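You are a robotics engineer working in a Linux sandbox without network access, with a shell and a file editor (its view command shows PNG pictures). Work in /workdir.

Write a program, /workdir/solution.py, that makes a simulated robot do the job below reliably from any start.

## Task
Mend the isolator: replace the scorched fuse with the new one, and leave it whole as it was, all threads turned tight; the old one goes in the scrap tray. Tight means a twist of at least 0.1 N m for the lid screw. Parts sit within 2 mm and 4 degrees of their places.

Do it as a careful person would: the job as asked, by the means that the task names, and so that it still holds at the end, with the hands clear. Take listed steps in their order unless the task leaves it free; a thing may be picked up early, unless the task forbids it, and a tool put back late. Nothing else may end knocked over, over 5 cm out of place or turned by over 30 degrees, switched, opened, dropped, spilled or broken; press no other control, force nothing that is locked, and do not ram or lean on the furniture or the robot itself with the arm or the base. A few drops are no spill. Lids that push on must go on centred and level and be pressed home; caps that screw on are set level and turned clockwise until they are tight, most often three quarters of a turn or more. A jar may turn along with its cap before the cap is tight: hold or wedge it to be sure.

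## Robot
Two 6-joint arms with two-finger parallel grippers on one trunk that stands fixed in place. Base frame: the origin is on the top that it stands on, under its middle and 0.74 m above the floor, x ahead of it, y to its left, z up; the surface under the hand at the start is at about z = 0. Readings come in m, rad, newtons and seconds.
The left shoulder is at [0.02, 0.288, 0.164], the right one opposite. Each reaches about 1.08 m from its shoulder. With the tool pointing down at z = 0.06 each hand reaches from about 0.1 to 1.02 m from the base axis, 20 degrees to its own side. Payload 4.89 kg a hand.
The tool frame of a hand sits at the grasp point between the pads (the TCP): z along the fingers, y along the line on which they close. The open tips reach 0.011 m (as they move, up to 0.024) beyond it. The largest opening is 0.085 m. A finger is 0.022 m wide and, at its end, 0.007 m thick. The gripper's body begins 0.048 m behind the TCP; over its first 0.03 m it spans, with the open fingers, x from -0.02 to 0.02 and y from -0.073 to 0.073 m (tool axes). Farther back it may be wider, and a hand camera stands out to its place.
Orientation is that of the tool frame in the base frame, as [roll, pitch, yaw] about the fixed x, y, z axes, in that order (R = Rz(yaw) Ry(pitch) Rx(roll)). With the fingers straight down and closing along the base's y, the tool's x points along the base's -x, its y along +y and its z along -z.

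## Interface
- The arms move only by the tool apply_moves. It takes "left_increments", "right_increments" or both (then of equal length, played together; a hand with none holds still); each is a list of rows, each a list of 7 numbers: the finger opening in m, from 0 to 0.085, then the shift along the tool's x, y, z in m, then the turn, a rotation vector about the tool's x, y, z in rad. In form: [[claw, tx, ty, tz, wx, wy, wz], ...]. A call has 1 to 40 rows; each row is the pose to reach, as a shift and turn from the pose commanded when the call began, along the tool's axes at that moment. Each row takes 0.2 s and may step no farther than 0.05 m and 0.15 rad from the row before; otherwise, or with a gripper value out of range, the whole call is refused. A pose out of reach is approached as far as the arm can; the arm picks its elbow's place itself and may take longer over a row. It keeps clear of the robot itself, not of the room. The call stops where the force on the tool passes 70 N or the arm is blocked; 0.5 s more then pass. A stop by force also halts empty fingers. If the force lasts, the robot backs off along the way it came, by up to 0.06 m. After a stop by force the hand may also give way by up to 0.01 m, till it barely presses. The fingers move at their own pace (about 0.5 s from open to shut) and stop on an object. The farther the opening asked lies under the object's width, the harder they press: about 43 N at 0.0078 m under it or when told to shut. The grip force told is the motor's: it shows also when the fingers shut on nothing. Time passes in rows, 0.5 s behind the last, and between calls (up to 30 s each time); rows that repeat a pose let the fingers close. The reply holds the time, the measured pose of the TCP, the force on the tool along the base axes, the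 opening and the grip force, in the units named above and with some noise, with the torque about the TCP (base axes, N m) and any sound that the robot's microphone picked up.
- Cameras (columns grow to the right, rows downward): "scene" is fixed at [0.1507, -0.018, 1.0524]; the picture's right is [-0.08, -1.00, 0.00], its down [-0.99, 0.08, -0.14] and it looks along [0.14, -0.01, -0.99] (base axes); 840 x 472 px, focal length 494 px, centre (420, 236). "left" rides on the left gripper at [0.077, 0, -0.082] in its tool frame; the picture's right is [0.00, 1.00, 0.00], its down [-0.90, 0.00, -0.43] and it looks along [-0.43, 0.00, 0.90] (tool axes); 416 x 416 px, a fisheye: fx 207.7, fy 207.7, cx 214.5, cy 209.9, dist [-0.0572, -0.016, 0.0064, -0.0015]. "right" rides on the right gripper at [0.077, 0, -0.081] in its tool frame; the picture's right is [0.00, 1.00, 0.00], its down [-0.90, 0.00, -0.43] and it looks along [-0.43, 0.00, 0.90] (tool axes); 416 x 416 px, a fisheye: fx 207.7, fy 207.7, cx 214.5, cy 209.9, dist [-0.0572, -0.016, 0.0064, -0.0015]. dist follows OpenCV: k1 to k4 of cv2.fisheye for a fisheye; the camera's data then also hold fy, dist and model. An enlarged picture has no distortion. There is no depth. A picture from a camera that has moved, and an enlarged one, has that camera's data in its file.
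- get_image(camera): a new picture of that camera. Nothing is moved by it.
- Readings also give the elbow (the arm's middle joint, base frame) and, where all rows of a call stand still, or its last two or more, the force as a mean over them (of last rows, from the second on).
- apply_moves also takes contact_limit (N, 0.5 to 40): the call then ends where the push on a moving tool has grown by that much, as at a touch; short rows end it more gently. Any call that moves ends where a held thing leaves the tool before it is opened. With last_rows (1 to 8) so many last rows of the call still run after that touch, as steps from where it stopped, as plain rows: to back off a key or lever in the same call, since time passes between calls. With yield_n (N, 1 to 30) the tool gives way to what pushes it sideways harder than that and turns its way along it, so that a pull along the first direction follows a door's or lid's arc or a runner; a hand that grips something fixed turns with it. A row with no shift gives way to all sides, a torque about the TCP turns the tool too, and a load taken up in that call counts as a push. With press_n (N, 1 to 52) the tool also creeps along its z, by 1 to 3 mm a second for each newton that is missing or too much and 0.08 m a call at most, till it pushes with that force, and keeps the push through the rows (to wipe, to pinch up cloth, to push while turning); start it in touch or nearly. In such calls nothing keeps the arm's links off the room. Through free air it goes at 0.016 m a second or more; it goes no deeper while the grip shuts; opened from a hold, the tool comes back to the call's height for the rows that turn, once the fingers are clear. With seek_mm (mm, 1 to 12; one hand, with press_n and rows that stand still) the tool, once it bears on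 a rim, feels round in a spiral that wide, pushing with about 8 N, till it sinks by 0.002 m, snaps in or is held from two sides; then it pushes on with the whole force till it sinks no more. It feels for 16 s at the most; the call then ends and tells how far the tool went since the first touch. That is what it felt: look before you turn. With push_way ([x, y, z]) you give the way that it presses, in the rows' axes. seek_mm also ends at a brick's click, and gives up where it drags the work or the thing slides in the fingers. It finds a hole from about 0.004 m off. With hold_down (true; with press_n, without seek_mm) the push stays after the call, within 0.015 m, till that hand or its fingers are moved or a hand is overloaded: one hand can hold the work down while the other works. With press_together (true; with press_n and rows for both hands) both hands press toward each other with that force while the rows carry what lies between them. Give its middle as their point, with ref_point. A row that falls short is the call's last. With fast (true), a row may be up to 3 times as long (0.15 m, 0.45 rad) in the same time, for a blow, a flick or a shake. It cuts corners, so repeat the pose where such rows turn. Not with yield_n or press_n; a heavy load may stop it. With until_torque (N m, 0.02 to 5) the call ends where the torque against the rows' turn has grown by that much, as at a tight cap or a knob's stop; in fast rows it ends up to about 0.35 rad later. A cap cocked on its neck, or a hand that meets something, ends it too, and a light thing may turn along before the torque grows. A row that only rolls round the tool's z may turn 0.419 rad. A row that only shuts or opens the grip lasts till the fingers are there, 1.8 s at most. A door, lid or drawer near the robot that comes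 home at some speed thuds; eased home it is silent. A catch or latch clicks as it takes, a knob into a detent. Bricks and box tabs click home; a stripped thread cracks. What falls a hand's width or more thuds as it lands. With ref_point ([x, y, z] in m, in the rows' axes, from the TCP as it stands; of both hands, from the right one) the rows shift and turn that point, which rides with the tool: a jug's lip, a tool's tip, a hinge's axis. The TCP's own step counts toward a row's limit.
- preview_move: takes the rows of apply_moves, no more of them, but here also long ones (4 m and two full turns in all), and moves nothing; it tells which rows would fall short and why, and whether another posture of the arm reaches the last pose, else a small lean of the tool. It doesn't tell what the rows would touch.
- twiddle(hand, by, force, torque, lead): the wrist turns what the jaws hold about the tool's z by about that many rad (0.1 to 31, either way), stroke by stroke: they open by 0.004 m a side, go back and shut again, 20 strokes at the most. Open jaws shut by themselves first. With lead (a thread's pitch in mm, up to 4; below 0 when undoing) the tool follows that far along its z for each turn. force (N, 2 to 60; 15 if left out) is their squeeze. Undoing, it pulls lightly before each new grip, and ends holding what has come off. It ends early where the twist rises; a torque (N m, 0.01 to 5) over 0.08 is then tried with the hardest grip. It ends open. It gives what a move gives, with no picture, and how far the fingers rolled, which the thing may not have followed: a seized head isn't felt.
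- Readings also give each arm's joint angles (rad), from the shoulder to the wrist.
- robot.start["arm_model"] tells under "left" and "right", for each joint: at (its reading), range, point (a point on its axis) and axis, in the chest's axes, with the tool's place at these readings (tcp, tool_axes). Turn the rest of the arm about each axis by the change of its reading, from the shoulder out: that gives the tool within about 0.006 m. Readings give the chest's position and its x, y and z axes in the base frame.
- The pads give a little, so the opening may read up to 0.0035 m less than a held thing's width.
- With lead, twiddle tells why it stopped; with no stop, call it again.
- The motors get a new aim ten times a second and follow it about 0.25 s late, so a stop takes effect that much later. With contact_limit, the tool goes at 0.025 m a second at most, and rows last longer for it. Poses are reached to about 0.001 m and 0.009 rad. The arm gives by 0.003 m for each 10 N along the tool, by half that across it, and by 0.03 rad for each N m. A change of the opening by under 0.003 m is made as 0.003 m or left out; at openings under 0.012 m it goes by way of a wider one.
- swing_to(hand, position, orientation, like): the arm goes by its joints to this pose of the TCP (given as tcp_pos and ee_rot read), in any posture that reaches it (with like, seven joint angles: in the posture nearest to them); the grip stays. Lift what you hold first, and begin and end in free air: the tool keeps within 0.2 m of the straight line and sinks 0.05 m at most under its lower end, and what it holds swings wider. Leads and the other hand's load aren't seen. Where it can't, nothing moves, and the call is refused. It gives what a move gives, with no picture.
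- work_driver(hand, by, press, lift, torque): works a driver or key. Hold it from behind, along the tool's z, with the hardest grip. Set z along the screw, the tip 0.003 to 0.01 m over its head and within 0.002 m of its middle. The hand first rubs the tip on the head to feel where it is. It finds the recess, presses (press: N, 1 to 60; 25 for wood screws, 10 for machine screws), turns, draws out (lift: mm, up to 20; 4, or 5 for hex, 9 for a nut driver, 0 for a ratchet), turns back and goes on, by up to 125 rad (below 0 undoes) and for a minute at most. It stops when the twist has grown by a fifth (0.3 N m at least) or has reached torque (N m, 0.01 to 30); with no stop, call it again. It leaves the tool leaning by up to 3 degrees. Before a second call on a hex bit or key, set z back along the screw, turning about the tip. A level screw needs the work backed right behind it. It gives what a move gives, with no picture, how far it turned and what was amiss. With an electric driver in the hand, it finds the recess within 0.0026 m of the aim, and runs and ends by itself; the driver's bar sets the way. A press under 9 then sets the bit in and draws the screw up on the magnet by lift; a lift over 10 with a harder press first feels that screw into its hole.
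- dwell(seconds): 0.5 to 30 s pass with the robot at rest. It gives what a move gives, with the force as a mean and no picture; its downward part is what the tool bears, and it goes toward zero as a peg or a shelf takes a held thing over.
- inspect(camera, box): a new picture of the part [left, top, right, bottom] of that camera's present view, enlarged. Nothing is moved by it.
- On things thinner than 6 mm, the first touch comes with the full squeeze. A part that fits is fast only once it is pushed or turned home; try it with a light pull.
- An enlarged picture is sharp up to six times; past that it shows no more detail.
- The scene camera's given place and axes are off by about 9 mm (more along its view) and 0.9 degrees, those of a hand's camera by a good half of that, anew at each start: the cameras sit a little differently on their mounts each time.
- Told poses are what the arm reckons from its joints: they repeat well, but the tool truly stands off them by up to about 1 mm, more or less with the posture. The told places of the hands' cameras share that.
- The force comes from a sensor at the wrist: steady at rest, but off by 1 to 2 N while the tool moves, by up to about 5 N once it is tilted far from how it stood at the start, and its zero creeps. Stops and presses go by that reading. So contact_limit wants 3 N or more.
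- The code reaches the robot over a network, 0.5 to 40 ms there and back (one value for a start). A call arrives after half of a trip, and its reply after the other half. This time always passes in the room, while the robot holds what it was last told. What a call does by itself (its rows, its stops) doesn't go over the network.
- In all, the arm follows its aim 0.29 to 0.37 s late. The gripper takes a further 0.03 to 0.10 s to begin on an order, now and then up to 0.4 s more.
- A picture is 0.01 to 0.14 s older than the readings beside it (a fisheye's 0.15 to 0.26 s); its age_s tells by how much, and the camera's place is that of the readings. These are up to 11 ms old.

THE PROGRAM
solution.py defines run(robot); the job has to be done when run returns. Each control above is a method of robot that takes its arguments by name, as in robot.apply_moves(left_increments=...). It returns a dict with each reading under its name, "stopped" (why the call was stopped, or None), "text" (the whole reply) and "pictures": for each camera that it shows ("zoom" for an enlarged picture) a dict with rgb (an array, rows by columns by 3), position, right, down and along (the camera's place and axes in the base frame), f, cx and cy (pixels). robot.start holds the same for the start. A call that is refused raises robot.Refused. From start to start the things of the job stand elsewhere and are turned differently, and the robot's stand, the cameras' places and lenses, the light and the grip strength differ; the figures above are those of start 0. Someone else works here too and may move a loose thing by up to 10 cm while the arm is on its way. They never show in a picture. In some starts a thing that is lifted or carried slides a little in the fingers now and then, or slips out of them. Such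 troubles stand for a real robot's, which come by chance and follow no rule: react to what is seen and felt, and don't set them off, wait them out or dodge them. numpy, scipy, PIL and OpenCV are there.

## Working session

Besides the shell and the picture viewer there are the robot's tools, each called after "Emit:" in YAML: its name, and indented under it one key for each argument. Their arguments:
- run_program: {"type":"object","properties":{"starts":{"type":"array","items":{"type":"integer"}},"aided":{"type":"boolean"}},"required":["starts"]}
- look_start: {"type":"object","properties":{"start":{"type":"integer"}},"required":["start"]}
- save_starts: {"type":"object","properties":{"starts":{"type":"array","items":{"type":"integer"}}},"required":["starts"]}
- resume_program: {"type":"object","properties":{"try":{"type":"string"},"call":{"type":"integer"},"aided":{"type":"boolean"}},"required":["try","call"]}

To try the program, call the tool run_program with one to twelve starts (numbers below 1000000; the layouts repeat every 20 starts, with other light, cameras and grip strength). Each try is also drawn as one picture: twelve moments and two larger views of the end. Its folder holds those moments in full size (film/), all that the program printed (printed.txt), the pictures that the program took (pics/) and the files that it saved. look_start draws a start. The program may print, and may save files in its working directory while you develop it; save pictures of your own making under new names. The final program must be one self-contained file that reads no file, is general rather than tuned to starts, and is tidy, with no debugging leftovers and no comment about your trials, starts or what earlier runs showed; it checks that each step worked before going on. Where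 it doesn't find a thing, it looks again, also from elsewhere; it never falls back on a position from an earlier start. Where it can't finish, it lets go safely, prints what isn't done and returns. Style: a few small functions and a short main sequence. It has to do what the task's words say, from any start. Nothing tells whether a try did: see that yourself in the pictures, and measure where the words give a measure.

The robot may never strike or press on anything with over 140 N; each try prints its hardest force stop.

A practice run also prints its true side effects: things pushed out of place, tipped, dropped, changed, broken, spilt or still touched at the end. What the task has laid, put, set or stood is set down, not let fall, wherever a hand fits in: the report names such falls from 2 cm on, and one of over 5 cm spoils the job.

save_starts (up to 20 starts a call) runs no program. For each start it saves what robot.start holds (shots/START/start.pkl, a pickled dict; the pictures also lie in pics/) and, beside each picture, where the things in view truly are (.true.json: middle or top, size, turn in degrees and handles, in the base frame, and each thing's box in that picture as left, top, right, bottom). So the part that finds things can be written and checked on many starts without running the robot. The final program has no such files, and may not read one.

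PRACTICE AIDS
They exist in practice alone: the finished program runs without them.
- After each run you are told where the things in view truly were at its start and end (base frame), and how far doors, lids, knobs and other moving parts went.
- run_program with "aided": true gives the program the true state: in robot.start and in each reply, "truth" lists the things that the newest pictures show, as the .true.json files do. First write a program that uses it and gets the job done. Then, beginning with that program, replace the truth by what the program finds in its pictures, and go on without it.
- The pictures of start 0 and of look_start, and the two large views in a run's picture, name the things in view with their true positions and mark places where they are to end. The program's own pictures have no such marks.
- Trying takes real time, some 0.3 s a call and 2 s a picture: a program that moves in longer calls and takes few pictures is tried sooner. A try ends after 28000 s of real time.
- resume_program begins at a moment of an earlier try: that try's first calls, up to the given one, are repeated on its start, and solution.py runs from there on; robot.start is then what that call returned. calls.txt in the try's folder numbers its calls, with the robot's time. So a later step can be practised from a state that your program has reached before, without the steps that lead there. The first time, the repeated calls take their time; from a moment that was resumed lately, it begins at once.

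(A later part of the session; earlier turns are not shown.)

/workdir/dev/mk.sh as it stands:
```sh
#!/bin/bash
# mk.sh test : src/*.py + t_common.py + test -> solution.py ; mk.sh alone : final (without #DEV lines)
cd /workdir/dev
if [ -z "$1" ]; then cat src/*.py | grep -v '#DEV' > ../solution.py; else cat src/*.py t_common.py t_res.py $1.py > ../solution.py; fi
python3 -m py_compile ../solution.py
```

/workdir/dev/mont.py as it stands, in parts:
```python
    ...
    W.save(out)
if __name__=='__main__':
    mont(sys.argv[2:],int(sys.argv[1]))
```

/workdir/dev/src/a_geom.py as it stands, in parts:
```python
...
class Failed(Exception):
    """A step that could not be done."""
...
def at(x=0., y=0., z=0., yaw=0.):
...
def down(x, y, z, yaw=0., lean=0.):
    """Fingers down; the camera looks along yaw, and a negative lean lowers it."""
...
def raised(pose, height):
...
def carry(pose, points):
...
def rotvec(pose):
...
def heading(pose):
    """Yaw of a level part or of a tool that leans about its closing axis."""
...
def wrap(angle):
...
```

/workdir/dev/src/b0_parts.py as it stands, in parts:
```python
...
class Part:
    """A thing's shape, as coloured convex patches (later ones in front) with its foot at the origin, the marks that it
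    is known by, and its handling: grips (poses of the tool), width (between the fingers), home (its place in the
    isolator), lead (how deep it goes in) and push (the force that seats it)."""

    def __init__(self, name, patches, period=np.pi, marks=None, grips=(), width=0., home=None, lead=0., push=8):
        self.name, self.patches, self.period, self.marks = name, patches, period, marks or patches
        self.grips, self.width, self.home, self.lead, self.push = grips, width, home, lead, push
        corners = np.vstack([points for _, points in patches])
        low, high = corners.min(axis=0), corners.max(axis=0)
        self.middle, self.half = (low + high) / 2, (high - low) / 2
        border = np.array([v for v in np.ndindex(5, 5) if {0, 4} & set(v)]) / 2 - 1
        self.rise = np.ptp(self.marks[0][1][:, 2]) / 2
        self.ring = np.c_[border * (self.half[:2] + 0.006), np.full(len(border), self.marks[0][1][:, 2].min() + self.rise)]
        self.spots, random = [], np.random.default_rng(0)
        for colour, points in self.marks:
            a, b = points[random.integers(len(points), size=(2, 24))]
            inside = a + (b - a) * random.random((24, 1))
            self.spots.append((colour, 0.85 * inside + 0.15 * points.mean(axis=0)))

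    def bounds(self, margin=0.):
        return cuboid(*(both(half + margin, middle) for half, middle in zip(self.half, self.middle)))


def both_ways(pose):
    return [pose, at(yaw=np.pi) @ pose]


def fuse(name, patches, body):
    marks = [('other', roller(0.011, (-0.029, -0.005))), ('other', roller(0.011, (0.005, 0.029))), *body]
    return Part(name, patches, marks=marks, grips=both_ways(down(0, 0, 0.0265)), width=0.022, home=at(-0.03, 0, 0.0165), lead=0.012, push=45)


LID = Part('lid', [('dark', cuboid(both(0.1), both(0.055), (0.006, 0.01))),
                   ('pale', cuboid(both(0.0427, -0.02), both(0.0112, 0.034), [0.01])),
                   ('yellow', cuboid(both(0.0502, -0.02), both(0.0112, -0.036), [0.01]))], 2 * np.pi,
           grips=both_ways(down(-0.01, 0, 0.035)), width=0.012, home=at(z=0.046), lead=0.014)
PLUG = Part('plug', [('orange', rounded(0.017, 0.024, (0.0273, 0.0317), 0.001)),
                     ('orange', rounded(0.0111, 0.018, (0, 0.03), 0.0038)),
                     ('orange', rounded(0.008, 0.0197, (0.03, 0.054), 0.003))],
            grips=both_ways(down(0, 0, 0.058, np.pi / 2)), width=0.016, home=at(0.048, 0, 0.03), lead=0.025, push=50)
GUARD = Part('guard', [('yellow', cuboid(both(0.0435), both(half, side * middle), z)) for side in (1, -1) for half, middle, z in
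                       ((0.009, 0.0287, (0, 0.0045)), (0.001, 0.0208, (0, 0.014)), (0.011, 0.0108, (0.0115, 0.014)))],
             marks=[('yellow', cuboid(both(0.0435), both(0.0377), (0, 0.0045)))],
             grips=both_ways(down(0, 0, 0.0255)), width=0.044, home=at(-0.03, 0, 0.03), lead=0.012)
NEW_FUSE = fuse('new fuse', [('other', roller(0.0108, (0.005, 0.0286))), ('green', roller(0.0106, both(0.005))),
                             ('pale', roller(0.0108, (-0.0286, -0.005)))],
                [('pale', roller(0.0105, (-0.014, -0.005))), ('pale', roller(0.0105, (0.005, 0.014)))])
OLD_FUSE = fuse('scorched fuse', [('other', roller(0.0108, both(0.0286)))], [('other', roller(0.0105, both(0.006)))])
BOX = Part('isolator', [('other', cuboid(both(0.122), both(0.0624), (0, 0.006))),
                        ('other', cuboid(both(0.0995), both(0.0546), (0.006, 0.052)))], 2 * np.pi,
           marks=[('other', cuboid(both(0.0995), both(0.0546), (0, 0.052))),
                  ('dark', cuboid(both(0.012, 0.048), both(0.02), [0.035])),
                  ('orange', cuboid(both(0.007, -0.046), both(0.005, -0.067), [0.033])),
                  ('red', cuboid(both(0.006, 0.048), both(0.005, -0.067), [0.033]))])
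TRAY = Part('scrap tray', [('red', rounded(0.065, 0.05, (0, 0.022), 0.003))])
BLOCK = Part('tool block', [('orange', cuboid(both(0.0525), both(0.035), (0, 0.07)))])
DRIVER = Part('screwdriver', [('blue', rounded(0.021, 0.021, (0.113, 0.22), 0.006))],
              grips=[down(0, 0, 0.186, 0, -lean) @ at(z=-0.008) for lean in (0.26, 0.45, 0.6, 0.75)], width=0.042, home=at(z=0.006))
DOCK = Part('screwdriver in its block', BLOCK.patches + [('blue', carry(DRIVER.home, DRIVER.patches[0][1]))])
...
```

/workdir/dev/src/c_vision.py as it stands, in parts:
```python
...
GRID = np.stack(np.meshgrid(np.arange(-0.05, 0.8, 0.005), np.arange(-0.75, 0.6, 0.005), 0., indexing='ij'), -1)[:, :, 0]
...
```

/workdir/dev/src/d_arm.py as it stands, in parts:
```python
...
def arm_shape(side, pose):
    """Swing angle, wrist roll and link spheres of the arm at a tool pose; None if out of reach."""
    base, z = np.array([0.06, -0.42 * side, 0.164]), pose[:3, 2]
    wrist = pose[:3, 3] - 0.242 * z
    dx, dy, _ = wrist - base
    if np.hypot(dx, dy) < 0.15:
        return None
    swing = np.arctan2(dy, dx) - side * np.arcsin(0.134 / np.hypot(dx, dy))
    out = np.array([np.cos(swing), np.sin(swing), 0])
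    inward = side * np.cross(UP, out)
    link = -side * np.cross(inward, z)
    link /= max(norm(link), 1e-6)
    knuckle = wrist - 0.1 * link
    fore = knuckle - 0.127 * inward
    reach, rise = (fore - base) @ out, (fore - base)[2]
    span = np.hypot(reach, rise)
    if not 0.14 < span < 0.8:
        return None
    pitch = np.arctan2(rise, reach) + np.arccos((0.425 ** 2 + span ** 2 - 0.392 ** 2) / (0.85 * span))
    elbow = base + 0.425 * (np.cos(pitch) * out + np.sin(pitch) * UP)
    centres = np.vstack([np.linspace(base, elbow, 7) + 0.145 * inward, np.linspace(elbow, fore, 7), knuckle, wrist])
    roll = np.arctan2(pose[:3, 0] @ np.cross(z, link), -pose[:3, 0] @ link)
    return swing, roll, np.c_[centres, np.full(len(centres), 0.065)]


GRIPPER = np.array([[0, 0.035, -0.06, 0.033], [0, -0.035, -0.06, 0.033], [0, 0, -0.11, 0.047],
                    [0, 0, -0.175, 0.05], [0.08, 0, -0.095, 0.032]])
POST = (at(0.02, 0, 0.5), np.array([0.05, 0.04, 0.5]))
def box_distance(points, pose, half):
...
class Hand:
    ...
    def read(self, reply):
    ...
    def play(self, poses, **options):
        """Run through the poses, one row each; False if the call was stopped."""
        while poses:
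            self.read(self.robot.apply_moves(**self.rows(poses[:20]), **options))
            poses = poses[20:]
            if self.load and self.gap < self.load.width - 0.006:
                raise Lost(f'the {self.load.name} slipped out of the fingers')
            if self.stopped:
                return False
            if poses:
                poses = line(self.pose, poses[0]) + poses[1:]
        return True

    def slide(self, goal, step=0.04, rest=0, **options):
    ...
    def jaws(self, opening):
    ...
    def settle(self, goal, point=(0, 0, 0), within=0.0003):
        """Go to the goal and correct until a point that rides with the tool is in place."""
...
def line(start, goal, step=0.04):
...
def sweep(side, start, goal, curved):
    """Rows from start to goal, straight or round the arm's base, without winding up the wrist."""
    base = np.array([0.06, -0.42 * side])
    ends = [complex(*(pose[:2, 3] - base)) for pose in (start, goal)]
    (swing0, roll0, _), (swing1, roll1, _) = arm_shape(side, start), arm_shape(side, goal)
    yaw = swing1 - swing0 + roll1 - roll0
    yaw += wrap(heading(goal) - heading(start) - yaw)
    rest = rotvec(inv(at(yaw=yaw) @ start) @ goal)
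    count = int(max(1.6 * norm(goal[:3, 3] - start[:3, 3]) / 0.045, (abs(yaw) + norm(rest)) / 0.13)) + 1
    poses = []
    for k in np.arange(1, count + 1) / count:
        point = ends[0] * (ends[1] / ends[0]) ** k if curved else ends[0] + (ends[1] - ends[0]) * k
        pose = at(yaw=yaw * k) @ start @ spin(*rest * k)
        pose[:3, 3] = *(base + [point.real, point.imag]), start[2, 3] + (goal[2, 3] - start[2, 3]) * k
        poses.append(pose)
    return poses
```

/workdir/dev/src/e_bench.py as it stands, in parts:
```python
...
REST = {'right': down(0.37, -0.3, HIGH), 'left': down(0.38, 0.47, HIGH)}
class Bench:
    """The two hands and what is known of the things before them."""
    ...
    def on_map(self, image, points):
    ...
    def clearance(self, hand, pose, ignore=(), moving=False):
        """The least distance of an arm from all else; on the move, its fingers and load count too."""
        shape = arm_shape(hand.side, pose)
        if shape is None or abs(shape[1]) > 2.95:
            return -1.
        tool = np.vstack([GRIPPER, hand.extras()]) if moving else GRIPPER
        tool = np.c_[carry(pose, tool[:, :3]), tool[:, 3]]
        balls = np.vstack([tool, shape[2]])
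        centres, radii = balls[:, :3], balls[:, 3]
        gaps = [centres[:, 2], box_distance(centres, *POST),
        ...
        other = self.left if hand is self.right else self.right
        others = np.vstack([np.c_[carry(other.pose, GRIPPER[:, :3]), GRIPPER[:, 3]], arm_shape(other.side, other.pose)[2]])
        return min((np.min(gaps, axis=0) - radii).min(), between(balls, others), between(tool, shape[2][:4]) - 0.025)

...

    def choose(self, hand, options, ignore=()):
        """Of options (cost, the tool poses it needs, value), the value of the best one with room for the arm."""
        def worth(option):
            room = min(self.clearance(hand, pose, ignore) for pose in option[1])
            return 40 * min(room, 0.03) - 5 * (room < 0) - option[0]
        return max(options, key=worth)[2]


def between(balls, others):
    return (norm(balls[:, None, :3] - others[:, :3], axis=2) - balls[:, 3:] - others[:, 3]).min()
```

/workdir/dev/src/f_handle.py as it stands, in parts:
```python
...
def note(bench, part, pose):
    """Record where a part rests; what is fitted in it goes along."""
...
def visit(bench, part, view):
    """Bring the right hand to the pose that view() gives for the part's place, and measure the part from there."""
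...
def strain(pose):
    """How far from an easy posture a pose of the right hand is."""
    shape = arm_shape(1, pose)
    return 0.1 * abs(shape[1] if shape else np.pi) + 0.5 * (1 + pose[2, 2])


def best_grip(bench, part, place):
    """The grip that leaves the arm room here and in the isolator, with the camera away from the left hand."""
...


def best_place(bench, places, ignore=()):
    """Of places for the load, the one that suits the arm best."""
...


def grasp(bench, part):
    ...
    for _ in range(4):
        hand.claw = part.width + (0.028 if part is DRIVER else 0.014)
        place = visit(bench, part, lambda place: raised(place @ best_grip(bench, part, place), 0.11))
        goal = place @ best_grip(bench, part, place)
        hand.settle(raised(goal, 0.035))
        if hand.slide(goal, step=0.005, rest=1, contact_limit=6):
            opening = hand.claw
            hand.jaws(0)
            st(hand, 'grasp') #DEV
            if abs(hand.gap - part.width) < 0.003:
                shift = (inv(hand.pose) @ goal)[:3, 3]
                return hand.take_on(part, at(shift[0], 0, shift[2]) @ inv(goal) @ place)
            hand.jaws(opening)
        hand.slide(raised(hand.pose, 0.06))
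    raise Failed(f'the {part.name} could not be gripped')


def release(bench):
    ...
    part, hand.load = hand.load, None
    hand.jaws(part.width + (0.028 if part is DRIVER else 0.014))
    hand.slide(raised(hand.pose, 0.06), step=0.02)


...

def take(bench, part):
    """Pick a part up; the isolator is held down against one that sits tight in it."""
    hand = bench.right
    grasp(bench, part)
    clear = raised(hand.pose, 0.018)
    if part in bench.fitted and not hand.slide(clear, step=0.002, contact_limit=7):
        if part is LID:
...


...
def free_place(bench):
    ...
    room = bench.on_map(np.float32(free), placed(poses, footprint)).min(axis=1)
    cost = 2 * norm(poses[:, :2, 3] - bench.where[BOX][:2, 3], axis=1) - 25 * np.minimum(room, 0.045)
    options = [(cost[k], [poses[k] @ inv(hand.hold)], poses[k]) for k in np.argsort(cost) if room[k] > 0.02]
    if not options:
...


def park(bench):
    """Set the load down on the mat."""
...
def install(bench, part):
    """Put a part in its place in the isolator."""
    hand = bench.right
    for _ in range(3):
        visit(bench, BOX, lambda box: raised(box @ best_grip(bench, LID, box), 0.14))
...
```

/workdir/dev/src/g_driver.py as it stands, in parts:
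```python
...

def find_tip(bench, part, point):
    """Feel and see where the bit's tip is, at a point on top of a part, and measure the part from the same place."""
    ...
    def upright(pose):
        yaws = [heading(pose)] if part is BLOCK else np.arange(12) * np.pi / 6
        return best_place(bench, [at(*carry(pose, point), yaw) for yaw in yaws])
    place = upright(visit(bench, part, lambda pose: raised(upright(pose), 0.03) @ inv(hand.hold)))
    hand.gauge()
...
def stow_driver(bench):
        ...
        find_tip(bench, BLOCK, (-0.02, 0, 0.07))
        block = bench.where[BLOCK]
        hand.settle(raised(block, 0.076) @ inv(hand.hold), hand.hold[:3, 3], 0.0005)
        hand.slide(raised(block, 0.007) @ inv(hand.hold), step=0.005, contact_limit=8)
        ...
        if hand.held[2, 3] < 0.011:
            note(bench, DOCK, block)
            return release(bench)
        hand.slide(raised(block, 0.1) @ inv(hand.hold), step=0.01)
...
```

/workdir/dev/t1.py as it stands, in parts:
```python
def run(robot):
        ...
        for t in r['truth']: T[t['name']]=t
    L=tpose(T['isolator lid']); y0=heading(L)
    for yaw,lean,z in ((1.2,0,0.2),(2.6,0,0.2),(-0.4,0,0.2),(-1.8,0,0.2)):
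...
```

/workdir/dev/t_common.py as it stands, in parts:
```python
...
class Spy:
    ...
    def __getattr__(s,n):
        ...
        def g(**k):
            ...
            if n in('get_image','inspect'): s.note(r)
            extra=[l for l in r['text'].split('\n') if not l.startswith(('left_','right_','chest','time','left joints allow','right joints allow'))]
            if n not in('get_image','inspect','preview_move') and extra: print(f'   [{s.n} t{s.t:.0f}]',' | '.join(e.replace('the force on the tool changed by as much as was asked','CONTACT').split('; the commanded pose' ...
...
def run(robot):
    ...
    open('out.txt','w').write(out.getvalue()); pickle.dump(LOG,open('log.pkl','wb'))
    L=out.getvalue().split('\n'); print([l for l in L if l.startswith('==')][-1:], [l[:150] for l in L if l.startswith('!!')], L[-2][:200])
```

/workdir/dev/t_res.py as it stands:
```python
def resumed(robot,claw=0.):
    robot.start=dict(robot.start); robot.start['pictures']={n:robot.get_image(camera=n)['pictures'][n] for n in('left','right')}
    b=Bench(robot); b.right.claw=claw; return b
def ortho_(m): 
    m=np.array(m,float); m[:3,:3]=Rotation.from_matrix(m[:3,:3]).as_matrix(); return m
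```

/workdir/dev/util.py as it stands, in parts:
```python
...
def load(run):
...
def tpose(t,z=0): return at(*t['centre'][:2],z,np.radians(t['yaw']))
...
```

View /tmp/a.png

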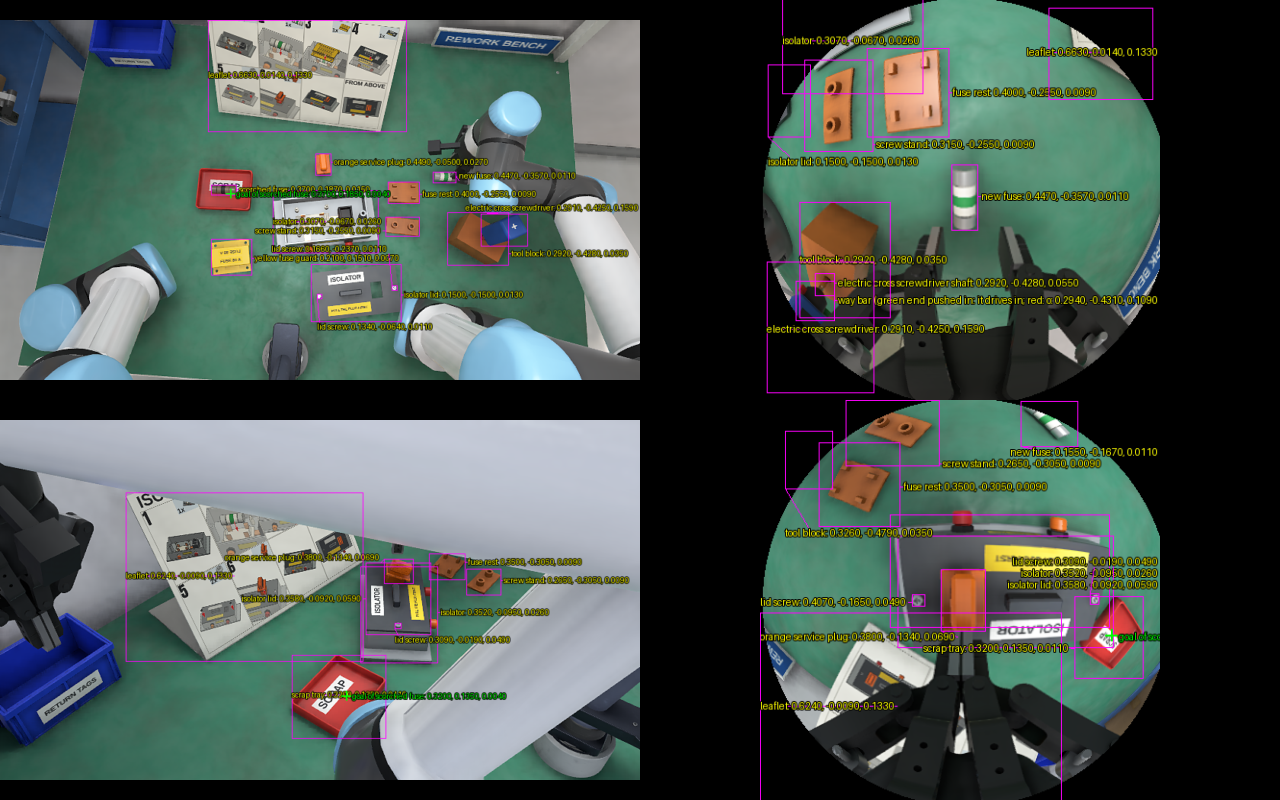

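```bash
cd /workdir/dev; python3 - <<'E'
p='src/b0_parts.py'; s=open(p).read()
s=s.replace('''def both_ways(pose):
    return [pose, at(yaw=np.pi) @ pose]
''','''def pinches(x, z, yaw=0., leans=(0,)):
    """Grips from both sides, with the lowest corner of the fingertips at that height."""
    return [down(x, 0, z + 0.011 * abs(np.sin(lean)), yaw + turn, lean) @ at(z=-0.024) for turn in (0, np.pi) for lean in leans]
''')
s=s.replace("grips=both_ways(down(0, 0, 0.0265))","grips=pinches(0, 0.0025, 0, (0, 0.3, -0.3, 0.55, -0.55, 0.8))").replace("grips=both_ways(down(-0.01, 0, 0.035))","grips=pinches(-0.01, 0.011)")
s=s.replace("grips=both_ways(down(0, 0, 0.058, np.pi / 2))","grips=pinches(0, 0.034, np.pi / 2)").replace("grips=both_ways(down(0, 0, 0.0255))","grips=pinches(0, 0.0015)")
s=s.replace("grips=[down(0, 0, 0.186, 0, -lean) @ at(z=-0.008) for lean in (0.26, 0.45, 0.6, 0.75)], width","grips=[down(0, 0, 0.186, yaw, -lean) @ at(z=-0.008) for yaw in (0, -0.3) for lean in (0.26, 0.45, 0.6, 0.75)],\n              width")
s=s.replace('''    return Part(name, patches, marks=marks, grips=pinches(0, 0.0025, 0, (0, 0.3, -0.3, 0.55, -0.55, 0.8)), width''','''    return Part(name, patches, marks=marks, grips=pinches(0, 0.0025, 0, (0, 0.3, -0.3, 0.55, -0.55, 0.8)),
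                width''')
open(p,'w').write(s)

p='src/d_arm.py'; s=open(p).read()
s=s.replace("    if np.hypot(dx, dy) < 0.15:","    if np.hypot(dx, dy) < 0.14:")
s=s.replace('''        while poses:
            self.read(''','''        while poses:
            poses = [pose for pair in zip([self.pose] + poses, poses) for pose in line(*pair, 0.047)]
            self.read(''')
s=s.replace('''            if poses:
                poses = line(self.pose, poses[0]) + poses[1:]
''','')
s=s.replace("(abs(yaw) + norm(rest)) / 0.13)","(abs(yaw) + norm(rest)) / 0.125)")
open(p,'w').write(s)

p='src/e_bench.py'; s=open(p).read()
s=s.replace("        if shape is None or abs(shape[1]) > 2.95:\n","        if shape is None:\n")
s=s.replace('''        return min((np.min(gaps, axis=0) - radii).min(), between(balls, others), between(tool, shape[2][:4]) - 0.025)''','''        joints = 0.2 * (3.05 - abs(shape[1])), norm(centres[-1, :2] - [0.06, -0.42 * hand.side]) - 0.15
        return min((np.min(gaps, axis=0) - radii).min(), between(balls, others), between(tool, shape[2][:4]) - 0.025, *joints)''')
i=s.index("    def choose"); j=s.index("def between")
s=s[:i]+'''    def choose(self, hand, options, ignore=()):
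        """Of options (cost, the tool poses it needs, value), the value of the best one with room for the arm."""
        rooms = np.array([min(self.clearance(hand, pose, ignore) for pose in poses) for _, poses, _ in options])
        best = np.argmax(40 * np.minimum(rooms, 0.03) - 5 * (rooms < 0) - [cost for cost, _, _ in options])
        if rooms[best] < 0.01: print('!! choose', rooms[best].round(3), options[best][1][0][:3, 3]) #DEV
        if rooms[best] < -0.012:
            raise Failed('there is no room for the arm')
        return options[best][2]


'''+s[j:]
open(p,'w').write(s)

p='src/f_handle.py'; s=open(p).read()
i=s.index("def best_grip"); j=s.index("def best_place")
s=s[:i]+'''def skew(grip):
    """How far the closing jaws turn the part."""
    return wrap(4 * heading(grip)) / 4


def best_grip(bench, part, place):
    """The grip that leaves the arm room here and in the isolator, with the camera away from the left hand."""
    places = [place, raised(place, 0.08)] + ([bench.where[BOX] @ part.home] if part in (LID, GUARD, PLUG) else [])
    grips = [grip for grip in part.grips if part not in bench.fitted or grip[2, 2] < -0.99]
    return bench.choose(bench.right, [(strain(place @ grip) + abs(skew(grip)) + 0.3 * (place @ grip)[1, 0] * (part is OLD_FUSE),
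                                       [place @ grip @ at(z=-0.11)] + [each @ grip for each in places], grip) for grip in grips], [part])


'''+s[j:]
s=s.replace("0.5 * (1 + pose[2, 2])","2 * (1 + pose[2, 2])")
s=s.replace('''        place = visit(bench, part, lambda place: raised(place @ best_grip(bench, part, place), 0.11))
        goal = place @ best_grip(bench, part, place)
        hand.settle(raised(goal, 0.035))
''','''        place = visit(bench, part, lambda place: place @ best_grip(bench, part, place) @ at(z=-0.11))
        grip = best_grip(bench, part, place)
        goal = place @ grip
        if norm(rotvec(inv(hand.pose) @ goal)) > 0.5:
            continue
        hand.settle(goal @ at(z=-0.035 - 0.025 * (part is DRIVER)))
''')
s=s.replace("@ inv(goal) @ place)","@ inv(grip) @ at(yaw=skew(grip)))")
s=s.replace("        hand.slide(raised(hand.pose, 0.06))\n    raise Failed(f'the {part.name} could not be gripped')","        hand.slide(hand.pose @ at(z=-0.06))\n    raise Failed(f'the {part.name} could not be gripped')")
s=s.replace("    hand.slide(raised(hand.pose, 0.06), step=0.02)\n","    hand.slide(hand.pose @ at(z=-0.07), step=0.02)\n")
s=s.replace("- 25 * np.minimum(room, 0.045)","- 15 * np.minimum(room, 0.035)")
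s=s.replace('''    options = [(cost[k], [poses[k] @ inv(hand.hold)], poses[k]) for k''','''    options = [(cost[k], [poses[k] @ inv(hand.hold), poses[k] @ part.grips[0]], poses[k]) for k''' ) if False else s
s=s.replace('''        take(bench, part)
        place = bench.where[BOX] @ part.home
''','''        take(bench, part)
        if hand.hold[2, 2] > -0.97:
            park(bench)
            continue
        place = bench.where[BOX] @ part.home
''')
s=s.replace('''    """Put a part in its place in the isolator."""
    hand = bench.right
    for _ in range(3):''','''    """Put a part in its place in the isolator; one that had to be taken at a slant is laid down and taken again."""
    hand = bench.right
    for _ in range(4):''')
open(p,'w').write(s)

p='src/g_driver.py'; s=open(p).read()
s=s.replace('''        yaws = [heading(pose)] if part is BLOCK else np.arange(12) * np.pi / 6
        return best_place(bench, [at(*carry(pose, point), yaw) for yaw in yaws])
''','''        if part is BLOCK:
            return dock_place(bench, pose) @ at(*point)
        return best_place(bench, [at(*carry(pose, point), yaw) for yaw in np.arange(12) * np.pi / 6])
''')
s=s.replace('''def find_tip(''','''def dock_place(bench, block):
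    tool = inv(bench.right.hold)
    return bench.choose(bench.right, [(-yaw, [block @ at(z=z, yaw=yaw) @ tool for z in (0.006, 0.1)], block @ at(yaw=yaw))
                                      for yaw in (0, -0.3)])


def find_tip(''')
s=s.replace("        block = bench.where[BLOCK]\n","        block = dock_place(bench, bench.where[BLOCK])\n")
s=s.replace("            note(bench, DOCK, block)\n","            bench.where[DRIVER] = block @ DRIVER.home\n")
open(p,'w').write(s)
E
cat > plan.py <<'E'
exec(open('util.py').read())
import json
class R: pass
def layout(s):
    T={}
    for f in glob.glob(f'/workdir/shots/{s}/**/*.true.json',recursive=True):
        d=json.load(open(f))
        for t in (d if isinstance(d,list) else d.get('things',[])): T[t['name']]=t
    for r in glob.glob(f'/workdir/runs/*_start{s}/log.pkl'):
        for e in pickle.load(open(r,'rb'))[:10]:
            for t in e.get('truth') or []: T.setdefault(t['name'],t)
    r=R(); r.start=pickle.load(open(f'/workdir/shots/{s}/start.pkl','rb')); b=Bench(r); b.left.pose=REST['left']
    note(b,LID,tpose(T['isolator lid'],0.046))
    if 'tool block' in T: note(b,DOCK,tpose(T['tool block']))
    note(b,NEW_FUSE,tpose(T['new fuse'])); note(b,TRAY,tpose(T['scrap tray']))
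    lf=tpose(T['leaflet']); b.from_tall=np.float32(np.maximum(box_distance(GRID.reshape(-1,3),lf,np.array([.18,.075,1])),0).reshape(GRID.shape[:2]))
    return b,T
if __name__=='__main__':
  for s in range(20):
    b,T=layout(s); out=[]
    for part in (PLUG,DRIVER,LID,GUARD,OLD_FUSE,NEW_FUSE):
        if part not in b.where: out.append('?'); continue
        pl=b.where[part]
        try:
            g=best_grip(b,part,pl); c=min(b.clearance(b.right,q,[part]) for q in (pl@g,pl@g@at(z=-.11),raised(pl@g,.08)))
            out.append(f"{part.name[:4]} {c*1e3:3.0f} L{np.arcsin((at(yaw=-heading(g))@g)[0,2])*-1:.2f} k{skew(g):.1f}".replace('L-0.00','').replace('L0.00','').replace('k0.0','').replace('k-0.0',''))
        except Failed as e: out.append(part.name+' FAIL')
        if part in b.fitted: b.fitted.discard(part); del b.where[part]
    print(s,' | '.join(out))
E
python3 plan.py
```

```text
0 plug  59   | scre  99 L-0.26  | lid  56   | guar  30   | scor  18   | new   32  
1 plug  59   | scre  45 L-0.45  | lid  56   | guar  30   | scor  18   | new   53  
2 plug  59   | scre  65 L-0.26  | lid  56   | guar  30   | scor  18   | new   15  
3 plug  59   | scre  94 L-0.26  | lid  56   | guar  30   | scor  18   | new   36 L0.80 
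4 plug  48   | scre  36 L-0.60 k-0.3 | lid  56   | guar  30   | scor  18   | new   38  
5 plug  59   | scre  80 L-0.26  | lid  56   | guar  30   | scor  18   | new   53  
6 plug  38   | scre  49 L-0.26  | lid  56   | guar  30   | scor  18   | new   41  
7 plug  59   | scre  73 L-0.26  | lid  56   | guar  30   | scor  18   | new    9 L0.55 
8 plug  29   | scre  47 L-0.26  | lid  36   | guar  30   | scor  18   | new   36 L0.30 
9 plug  59   | ? | lid  56   | guar  30   | scor  18   | new   30 L0.30 
10 plug  59   | ? | lid  56   | guar  30   | scor  18   | new   53  
11 plug  59   | scre  27 L-0.26  | lid  56   | guar  30   | scor  18   | new   20 L0.30 
12 plug  59   | scre  53 L-0.26  | lid  56   | guar  30   | scor  18   | new    5  
13 plug  59   | scre  78 L-0.26  | lid  53   | guar  30   | scor  18   | new   37  
14 plug  59   | scre  31 L-0.45  | lid  56   | guar  30   | scor  18   | new   27  
15 plug  59   | scre  99 L-0.26  | lid  56   | guar  30   | scor  18   | new   -5 L-0.30 
16 plug  59   | scre  49 L-0.45  | lid  56   | guar  30   | scor  18   | new   -1 L-0.30 
17 plug  43   | scre  79 L-0.26  | lid  51   | guar  30   | scor  18   | new   53 L0.30 
18 plug  59   | scre  99 L-0.26  | lid  56   | guar  30   | scor  18   | new   53  
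19 plug  59   | scre  63 L-0.26  | lid  56   | guar  30   | scor  18   | new   53  
```

```bash
cd /workdir/dev; cat > plan2.py <<'E'
__name__='x'; exec(open('plan.py').read())
def why(b,hand,pose,ignore):
    shape=arm_shape(hand.side,pose)
    if shape is None: return 'reach'
    tool=np.c_[carry(pose,GRIPPER[:,:3]),GRIPPER[:,3]]; balls=np.vstack([tool,shape[2]]); c,r=balls[:,:3],balls[:,3]
    g={'table':c[:,2],'post':box_distance(c,*POST),'tall':np.maximum(b.on_map(b.from_tall,c)+0.15*c[:,2]+(c[:,0]<0.2),c[:,2]-0.27)}
    g.update({p.name[:6]:box_distance(c,pl@at(*p.middle),p.half) for p,pl in b.where.items() if p not in ignore})
    g={k:((v-r).min(),(v-r).argmin()) for k,v in g.items()}; g['self']=(between(tool,shape[2][:4])-.025,0); g['roll']=(0.2*(3.05-abs(shape[1])),0)
    k=min(g,key=lambda k:g[k][0]); return f'{k}{g[k][1]}:{g[k][0]*1e3:.0f}'
for s in (2,7,12,15,16):
    b,T=layout(s)
    for p in (PLUG,LID,GUARD,OLD_FUSE): b.fitted.discard(p); del b.where[p]
    pl=b.where[NEW_FUSE]; print(s,'fuse',pl[:2,3],T['new fuse']['yaw'],'driver',b.where[DRIVER][:2,3],'box',b.where[BOX][:2,3],T['isolator lid']['yaw'],'leaflet',T['leaflet']['centre'][:2])
    print('   ',[why(b,b.right,pl@g,[NEW_FUSE]) for g in NEW_FUSE.grips])
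E
python3 plan2.py; python3 - <<'E'
import cv2,numpy as np,glob
ims=[cv2.imread(glob.glob(f'/workdir/shots/{s}/pics/*scene.png')[0]) for s in (7,12,15,16)]
ims=[cv2.resize(i,(840,472)) for i in ims]
cv2.imwrite('/tmp/a.png',np.vstack([np.hstack(ims[:2]),np.hstack(ims[2:])]))
E
```

```text
2 fuse [ 0.354 -0.157] 90.0 driver [ 0.328 -0.441] box [ 0.222 -0.123] -88.0 leaflet [0.541, -0.096]
    ['isolat0:15', 'isolat0:15', 'screwd18:-5', 'isolat0:12', 'screwd18:-4', 'isolat0:6', 'isolat1:15', 'screwd18:-5', 'isolat1:15', 'screwd18:-4', 'isolat1:12', 'isolat1:3']
7 fuse [ 0.411 -0.443] -136.0 driver [ 0.307 -0.442] box [ 0.31  -0.131] -19.0 leaflet [0.655, -0.124]
    ['screwd19:-19', 'screwd19:-34', 'screwd18:-6', 'screwd19:-25', 'screwd18:16', 'tool b1:-34', 'screwd19:-19', 'screwd18:-6', 'screwd19:-34', 'screwd18:16', 'screwd19:-25', 'tall20:-6']
12 fuse [ 0.373 -0.189] 30.0 driver [ 0.245 -0.432] box [ 0.432 -0.041] -110.0 leaflet [0.689, -0.122]
    ['isolat0:5', 'isolat0:1', 'screwd18:-33', 'isolat0:-5', 'reach', 'isolat0:-16', 'isolat1:5', 'screwd18:-33', 'isolat1:1', 'reach', 'isolat4:-9', 'reach']
15 fuse [ 0.422 -0.352] -177.0 driver [ 0.422 -0.46 ] box [ 0.36  -0.097] -108.0 leaflet [0.598, -0.131]
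    ['tool b0:-8', 'tool b0:-5', 'tool b0:-10', 'reach', 'tool b0:-3', 'reach', 'tool b1:-8', 'tool b1:-10', 'tool b1:-5', 'tool b1:-3', 'reach', 'tall20:-8']
16 fuse [ 0.101 -0.041] -80.0 driver [ 0.212 -0.454] box [ 0.275 -0.115] -105.0 leaflet [0.528, -0.07]
    ['post20:-34', 'post4:-8', 'post19:-51', 'reach', 'post19:-84', 'reach', 'post20:-34', 'post19:-51', 'post0:-1', 'post19:-84', 'reach', 'post0:-47']
```

View /tmp/a.png

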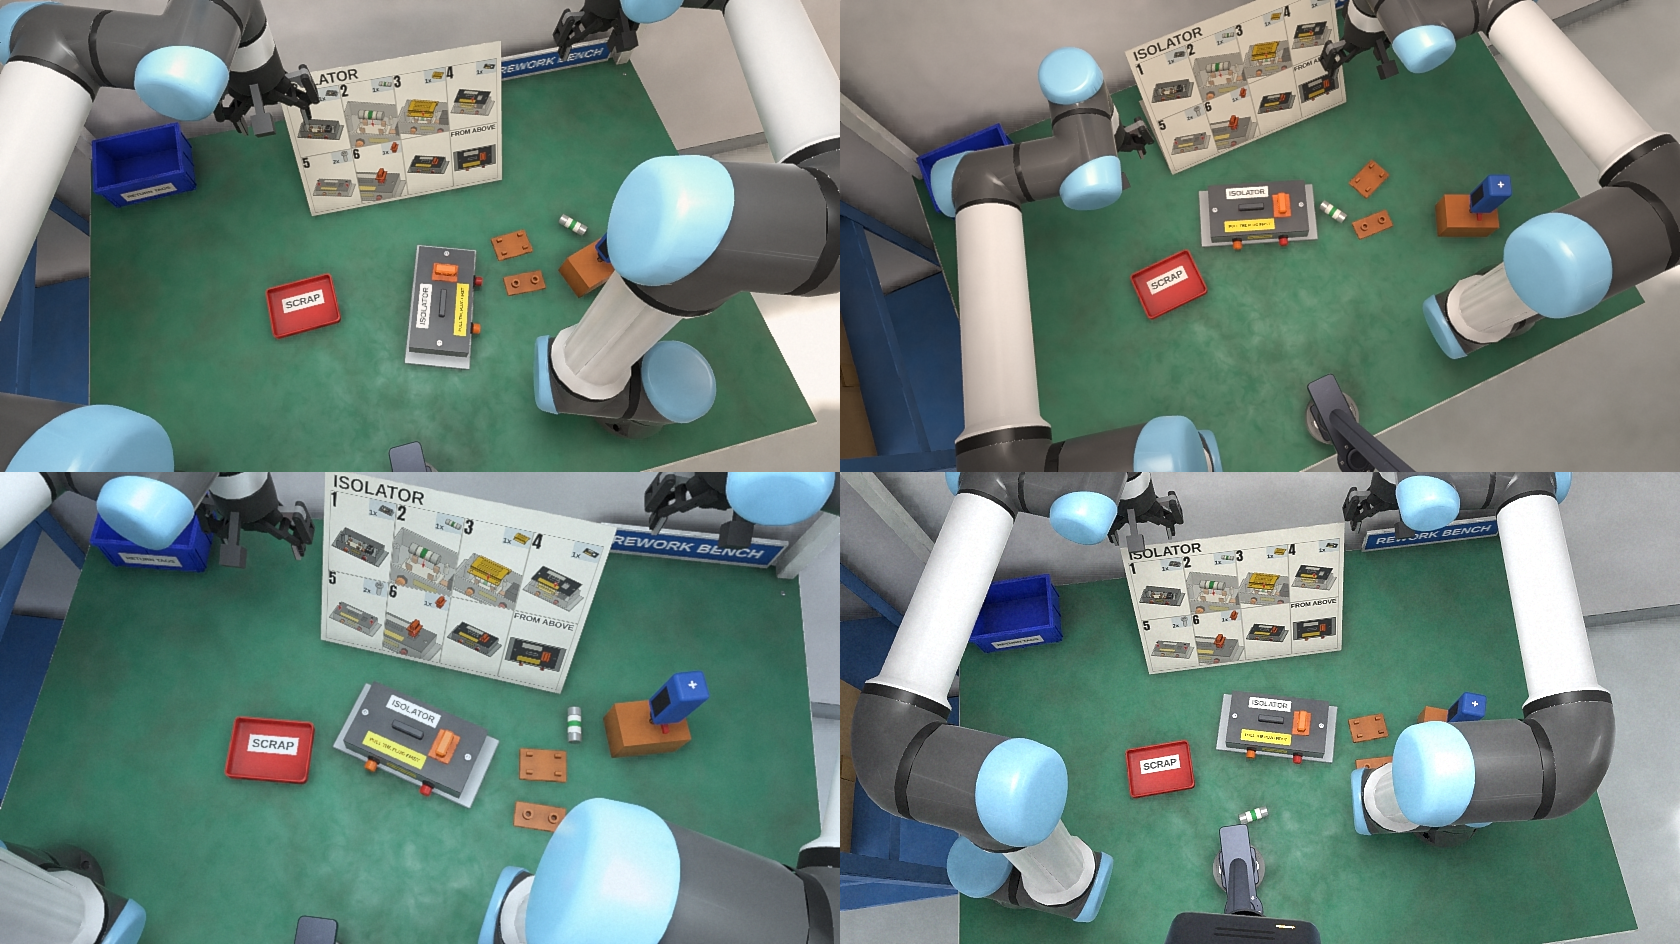

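```bash
cd /workdir/dev; python3 - <<'E'
p='src/b0_parts.py'; s=open(p).read()
s=s.replace("width (between the fingers)","widths (between the fingers, along its x and y)")
s=s.replace("width=0., home","widths=(), home").replace("self.grips, self.width, self.home, self.lead, self.push = grips, width,","self.grips, self.widths, self.home, self.lead, self.push = grips, widths,")
s=s.replace('''    return Part(name, patches, marks=marks, grips=pinches(0, 0.0025, 0, (0, 0.3, -0.3, 0.55, -0.55, 0.8)),
                width=0.022,''','''    leans = 0, 0.3, -0.3, 0.55, -0.55, 0.8
    return Part(name, patches, marks=marks, grips=pinches(0, 0.0025, 0, leans) + pinches(0, -0.002, np.pi / 2, leans),
                widths=(0.057, 0.022),''')
s=s.replace("width=0.012","widths=(0, 0.012)").replace("width=0.016","widths=(0.016, 0.039)").replace("width=0.044","widths=(0.087, 0.044)").replace("width=0.042","widths=(0.042, 0.042)")
s=s.replace('''    def bounds(self''','''    def width(self, grip):
        return self.widths[np.abs(grip[:2, 1]).argmax()]

    def opening(self, grip):
        return self.width(grip) + (0.028 if self is DRIVER else 0.014)

    def bounds(self''')
open(p,'w').write(s)
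p='src/d_arm.py'; s=open(p).read()
s=s.replace("self.gap < self.load.width - 0.006","self.gap < self.load.width(inv(self.hold)) - 0.006")
open(p,'w').write(s)
p='src/f_handle.py'; s=open(p).read()
i=s.index("def best_grip"); j=s.index("def best_place")
s=s[:i]+'''def plain(part, grip):
    """Whether a part that is held so can go into its place."""
    return part is DRIVER or abs(grip[:3, 0] @ part.grips[0][:3, 0]) > 0.97


def best_grip(bench, part, place):
    """The grip that leaves the arm room here and in the isolator, with the camera away from the left hand."""
    places = [place, raised(place, 0.08)] + ([bench.where[BOX] @ part.home] if part in (LID, GUARD, PLUG) else [])
    options = []
    for grip in part.grips:
        cost = strain(place @ grip) + abs(skew(grip)) + 0.5 * (not plain(part, grip)) + 0.3 * (place @ grip)[1, 0] * (part is OLD_FUSE)
        if plain(part, grip) or part not in bench.fitted:
            options.append((cost, [place @ grip @ at(z=-0.11)] + [each @ grip for each in places], grip))
    return bench.choose(bench.right, options, [part])


'''+s[j:]
s=s.replace("        hand.claw = part.width + (0.028 if part is DRIVER else 0.014)\n","        hand.claw = part.opening(part.grips[0])\n")
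s=s.replace("        hand.settle(goal @ at(z=-0.035 -","        hand.claw = part.opening(grip)\n        hand.settle(goal @ at(z=-0.035 -")
s=s.replace("            opening = hand.claw\n","").replace("hand.jaws(opening)","hand.jaws(part.opening(grip))").replace("abs(hand.gap - part.width)","abs(hand.gap - part.width(grip))")
s=s.replace("    hand.jaws(part.width + (0.028 if part is DRIVER else 0.014))","    hand.jaws(part.opening(inv(hand.hold)))")
s=s.replace("if hand.hold[2, 2] > -0.97:","if not plain(part, inv(hand.hold)):")
s=s.replace("    options = [(cost[k], [poses[k] @ inv(hand.hold)], poses[k]) for k in np.argsort(cost) if room[k] > 0.02]","    grips = [inv(hand.hold)] + part.grips[:not plain(part, inv(hand.hold))]\n    options = [(cost[k], [poses[k] @ grip for grip in grips], poses[k]) for k in np.argsort(cost) if room[k] > 0.02]")
open(p,'w').write(s)
E
grep -n "\.width\b" src/*.py | grep -v "width(" ; sed -i 's/k{skew(g):.1f}"/k{skew(g):.1f} w{part.width(g)*1e3:.0f}"/' plan.py; python3 plan.py | awk -F'|' '{print $1, $6}' | cut -c1-70 | tr '\n' ';'; ./mk.sh t5
```

```text
0 plug  59   w16   new   32   w22;1 plug  59   w16   new   53   w22;2 plug  59   w16   new   33   w57;3 plug  59   w16   new   48 L0.30  w57;4 plug  48   w16   new   38   w22;5 plug  59   w16   new   53   w22;6 plug  38   w16   new   41   w22;7 plug  59   w16   new   30 L0.55  w57;8 plug  29   w16   new   20   w22;9 plug  59   w16   new   25   w22;10 plug  59   w16   new   53   w22;11 plug  59   w16   new   22 L0.30  w57;12 plug  59   w16   new    5   w22;13 plug  59   w16   new   37   w22;14 plug  59   w16   new   27   w22;15 plug  59   w16   new   21   w57;16 plug  59   w16   new   14 L-0.30  w57;17 plug  43   w16   new   53 L0.30  w22;18 plug  59   w16   new   53   w22;19 plug  59   w16   new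   53   w22;
```

```bash
cd /workdir/dev; sed -i 's/0.5 \* (not plain(part, grip))/0.7 * (not plain(part, grip))/' src/f_handle.py; python3 - <<'E'
p='t_common.py'; s=open(p).read()
s=s.replace("'left joints allow','right joints allow'))]","'left joints allow','right joints allow','hardest press','stops so far'))]\n            if 'leant' in r['text'] or 'passed its limit' in r['text']: print('!! HIT',s.n,TAG[0])")
s=s.replace("[l[:150] for l in L if l.startswith('!!')]","[l[3:60] for l in L if l.startswith('!!')][:5]")
open(p,'w').write(s)
E
./mk.sh t5
```

```text
(no output)
```

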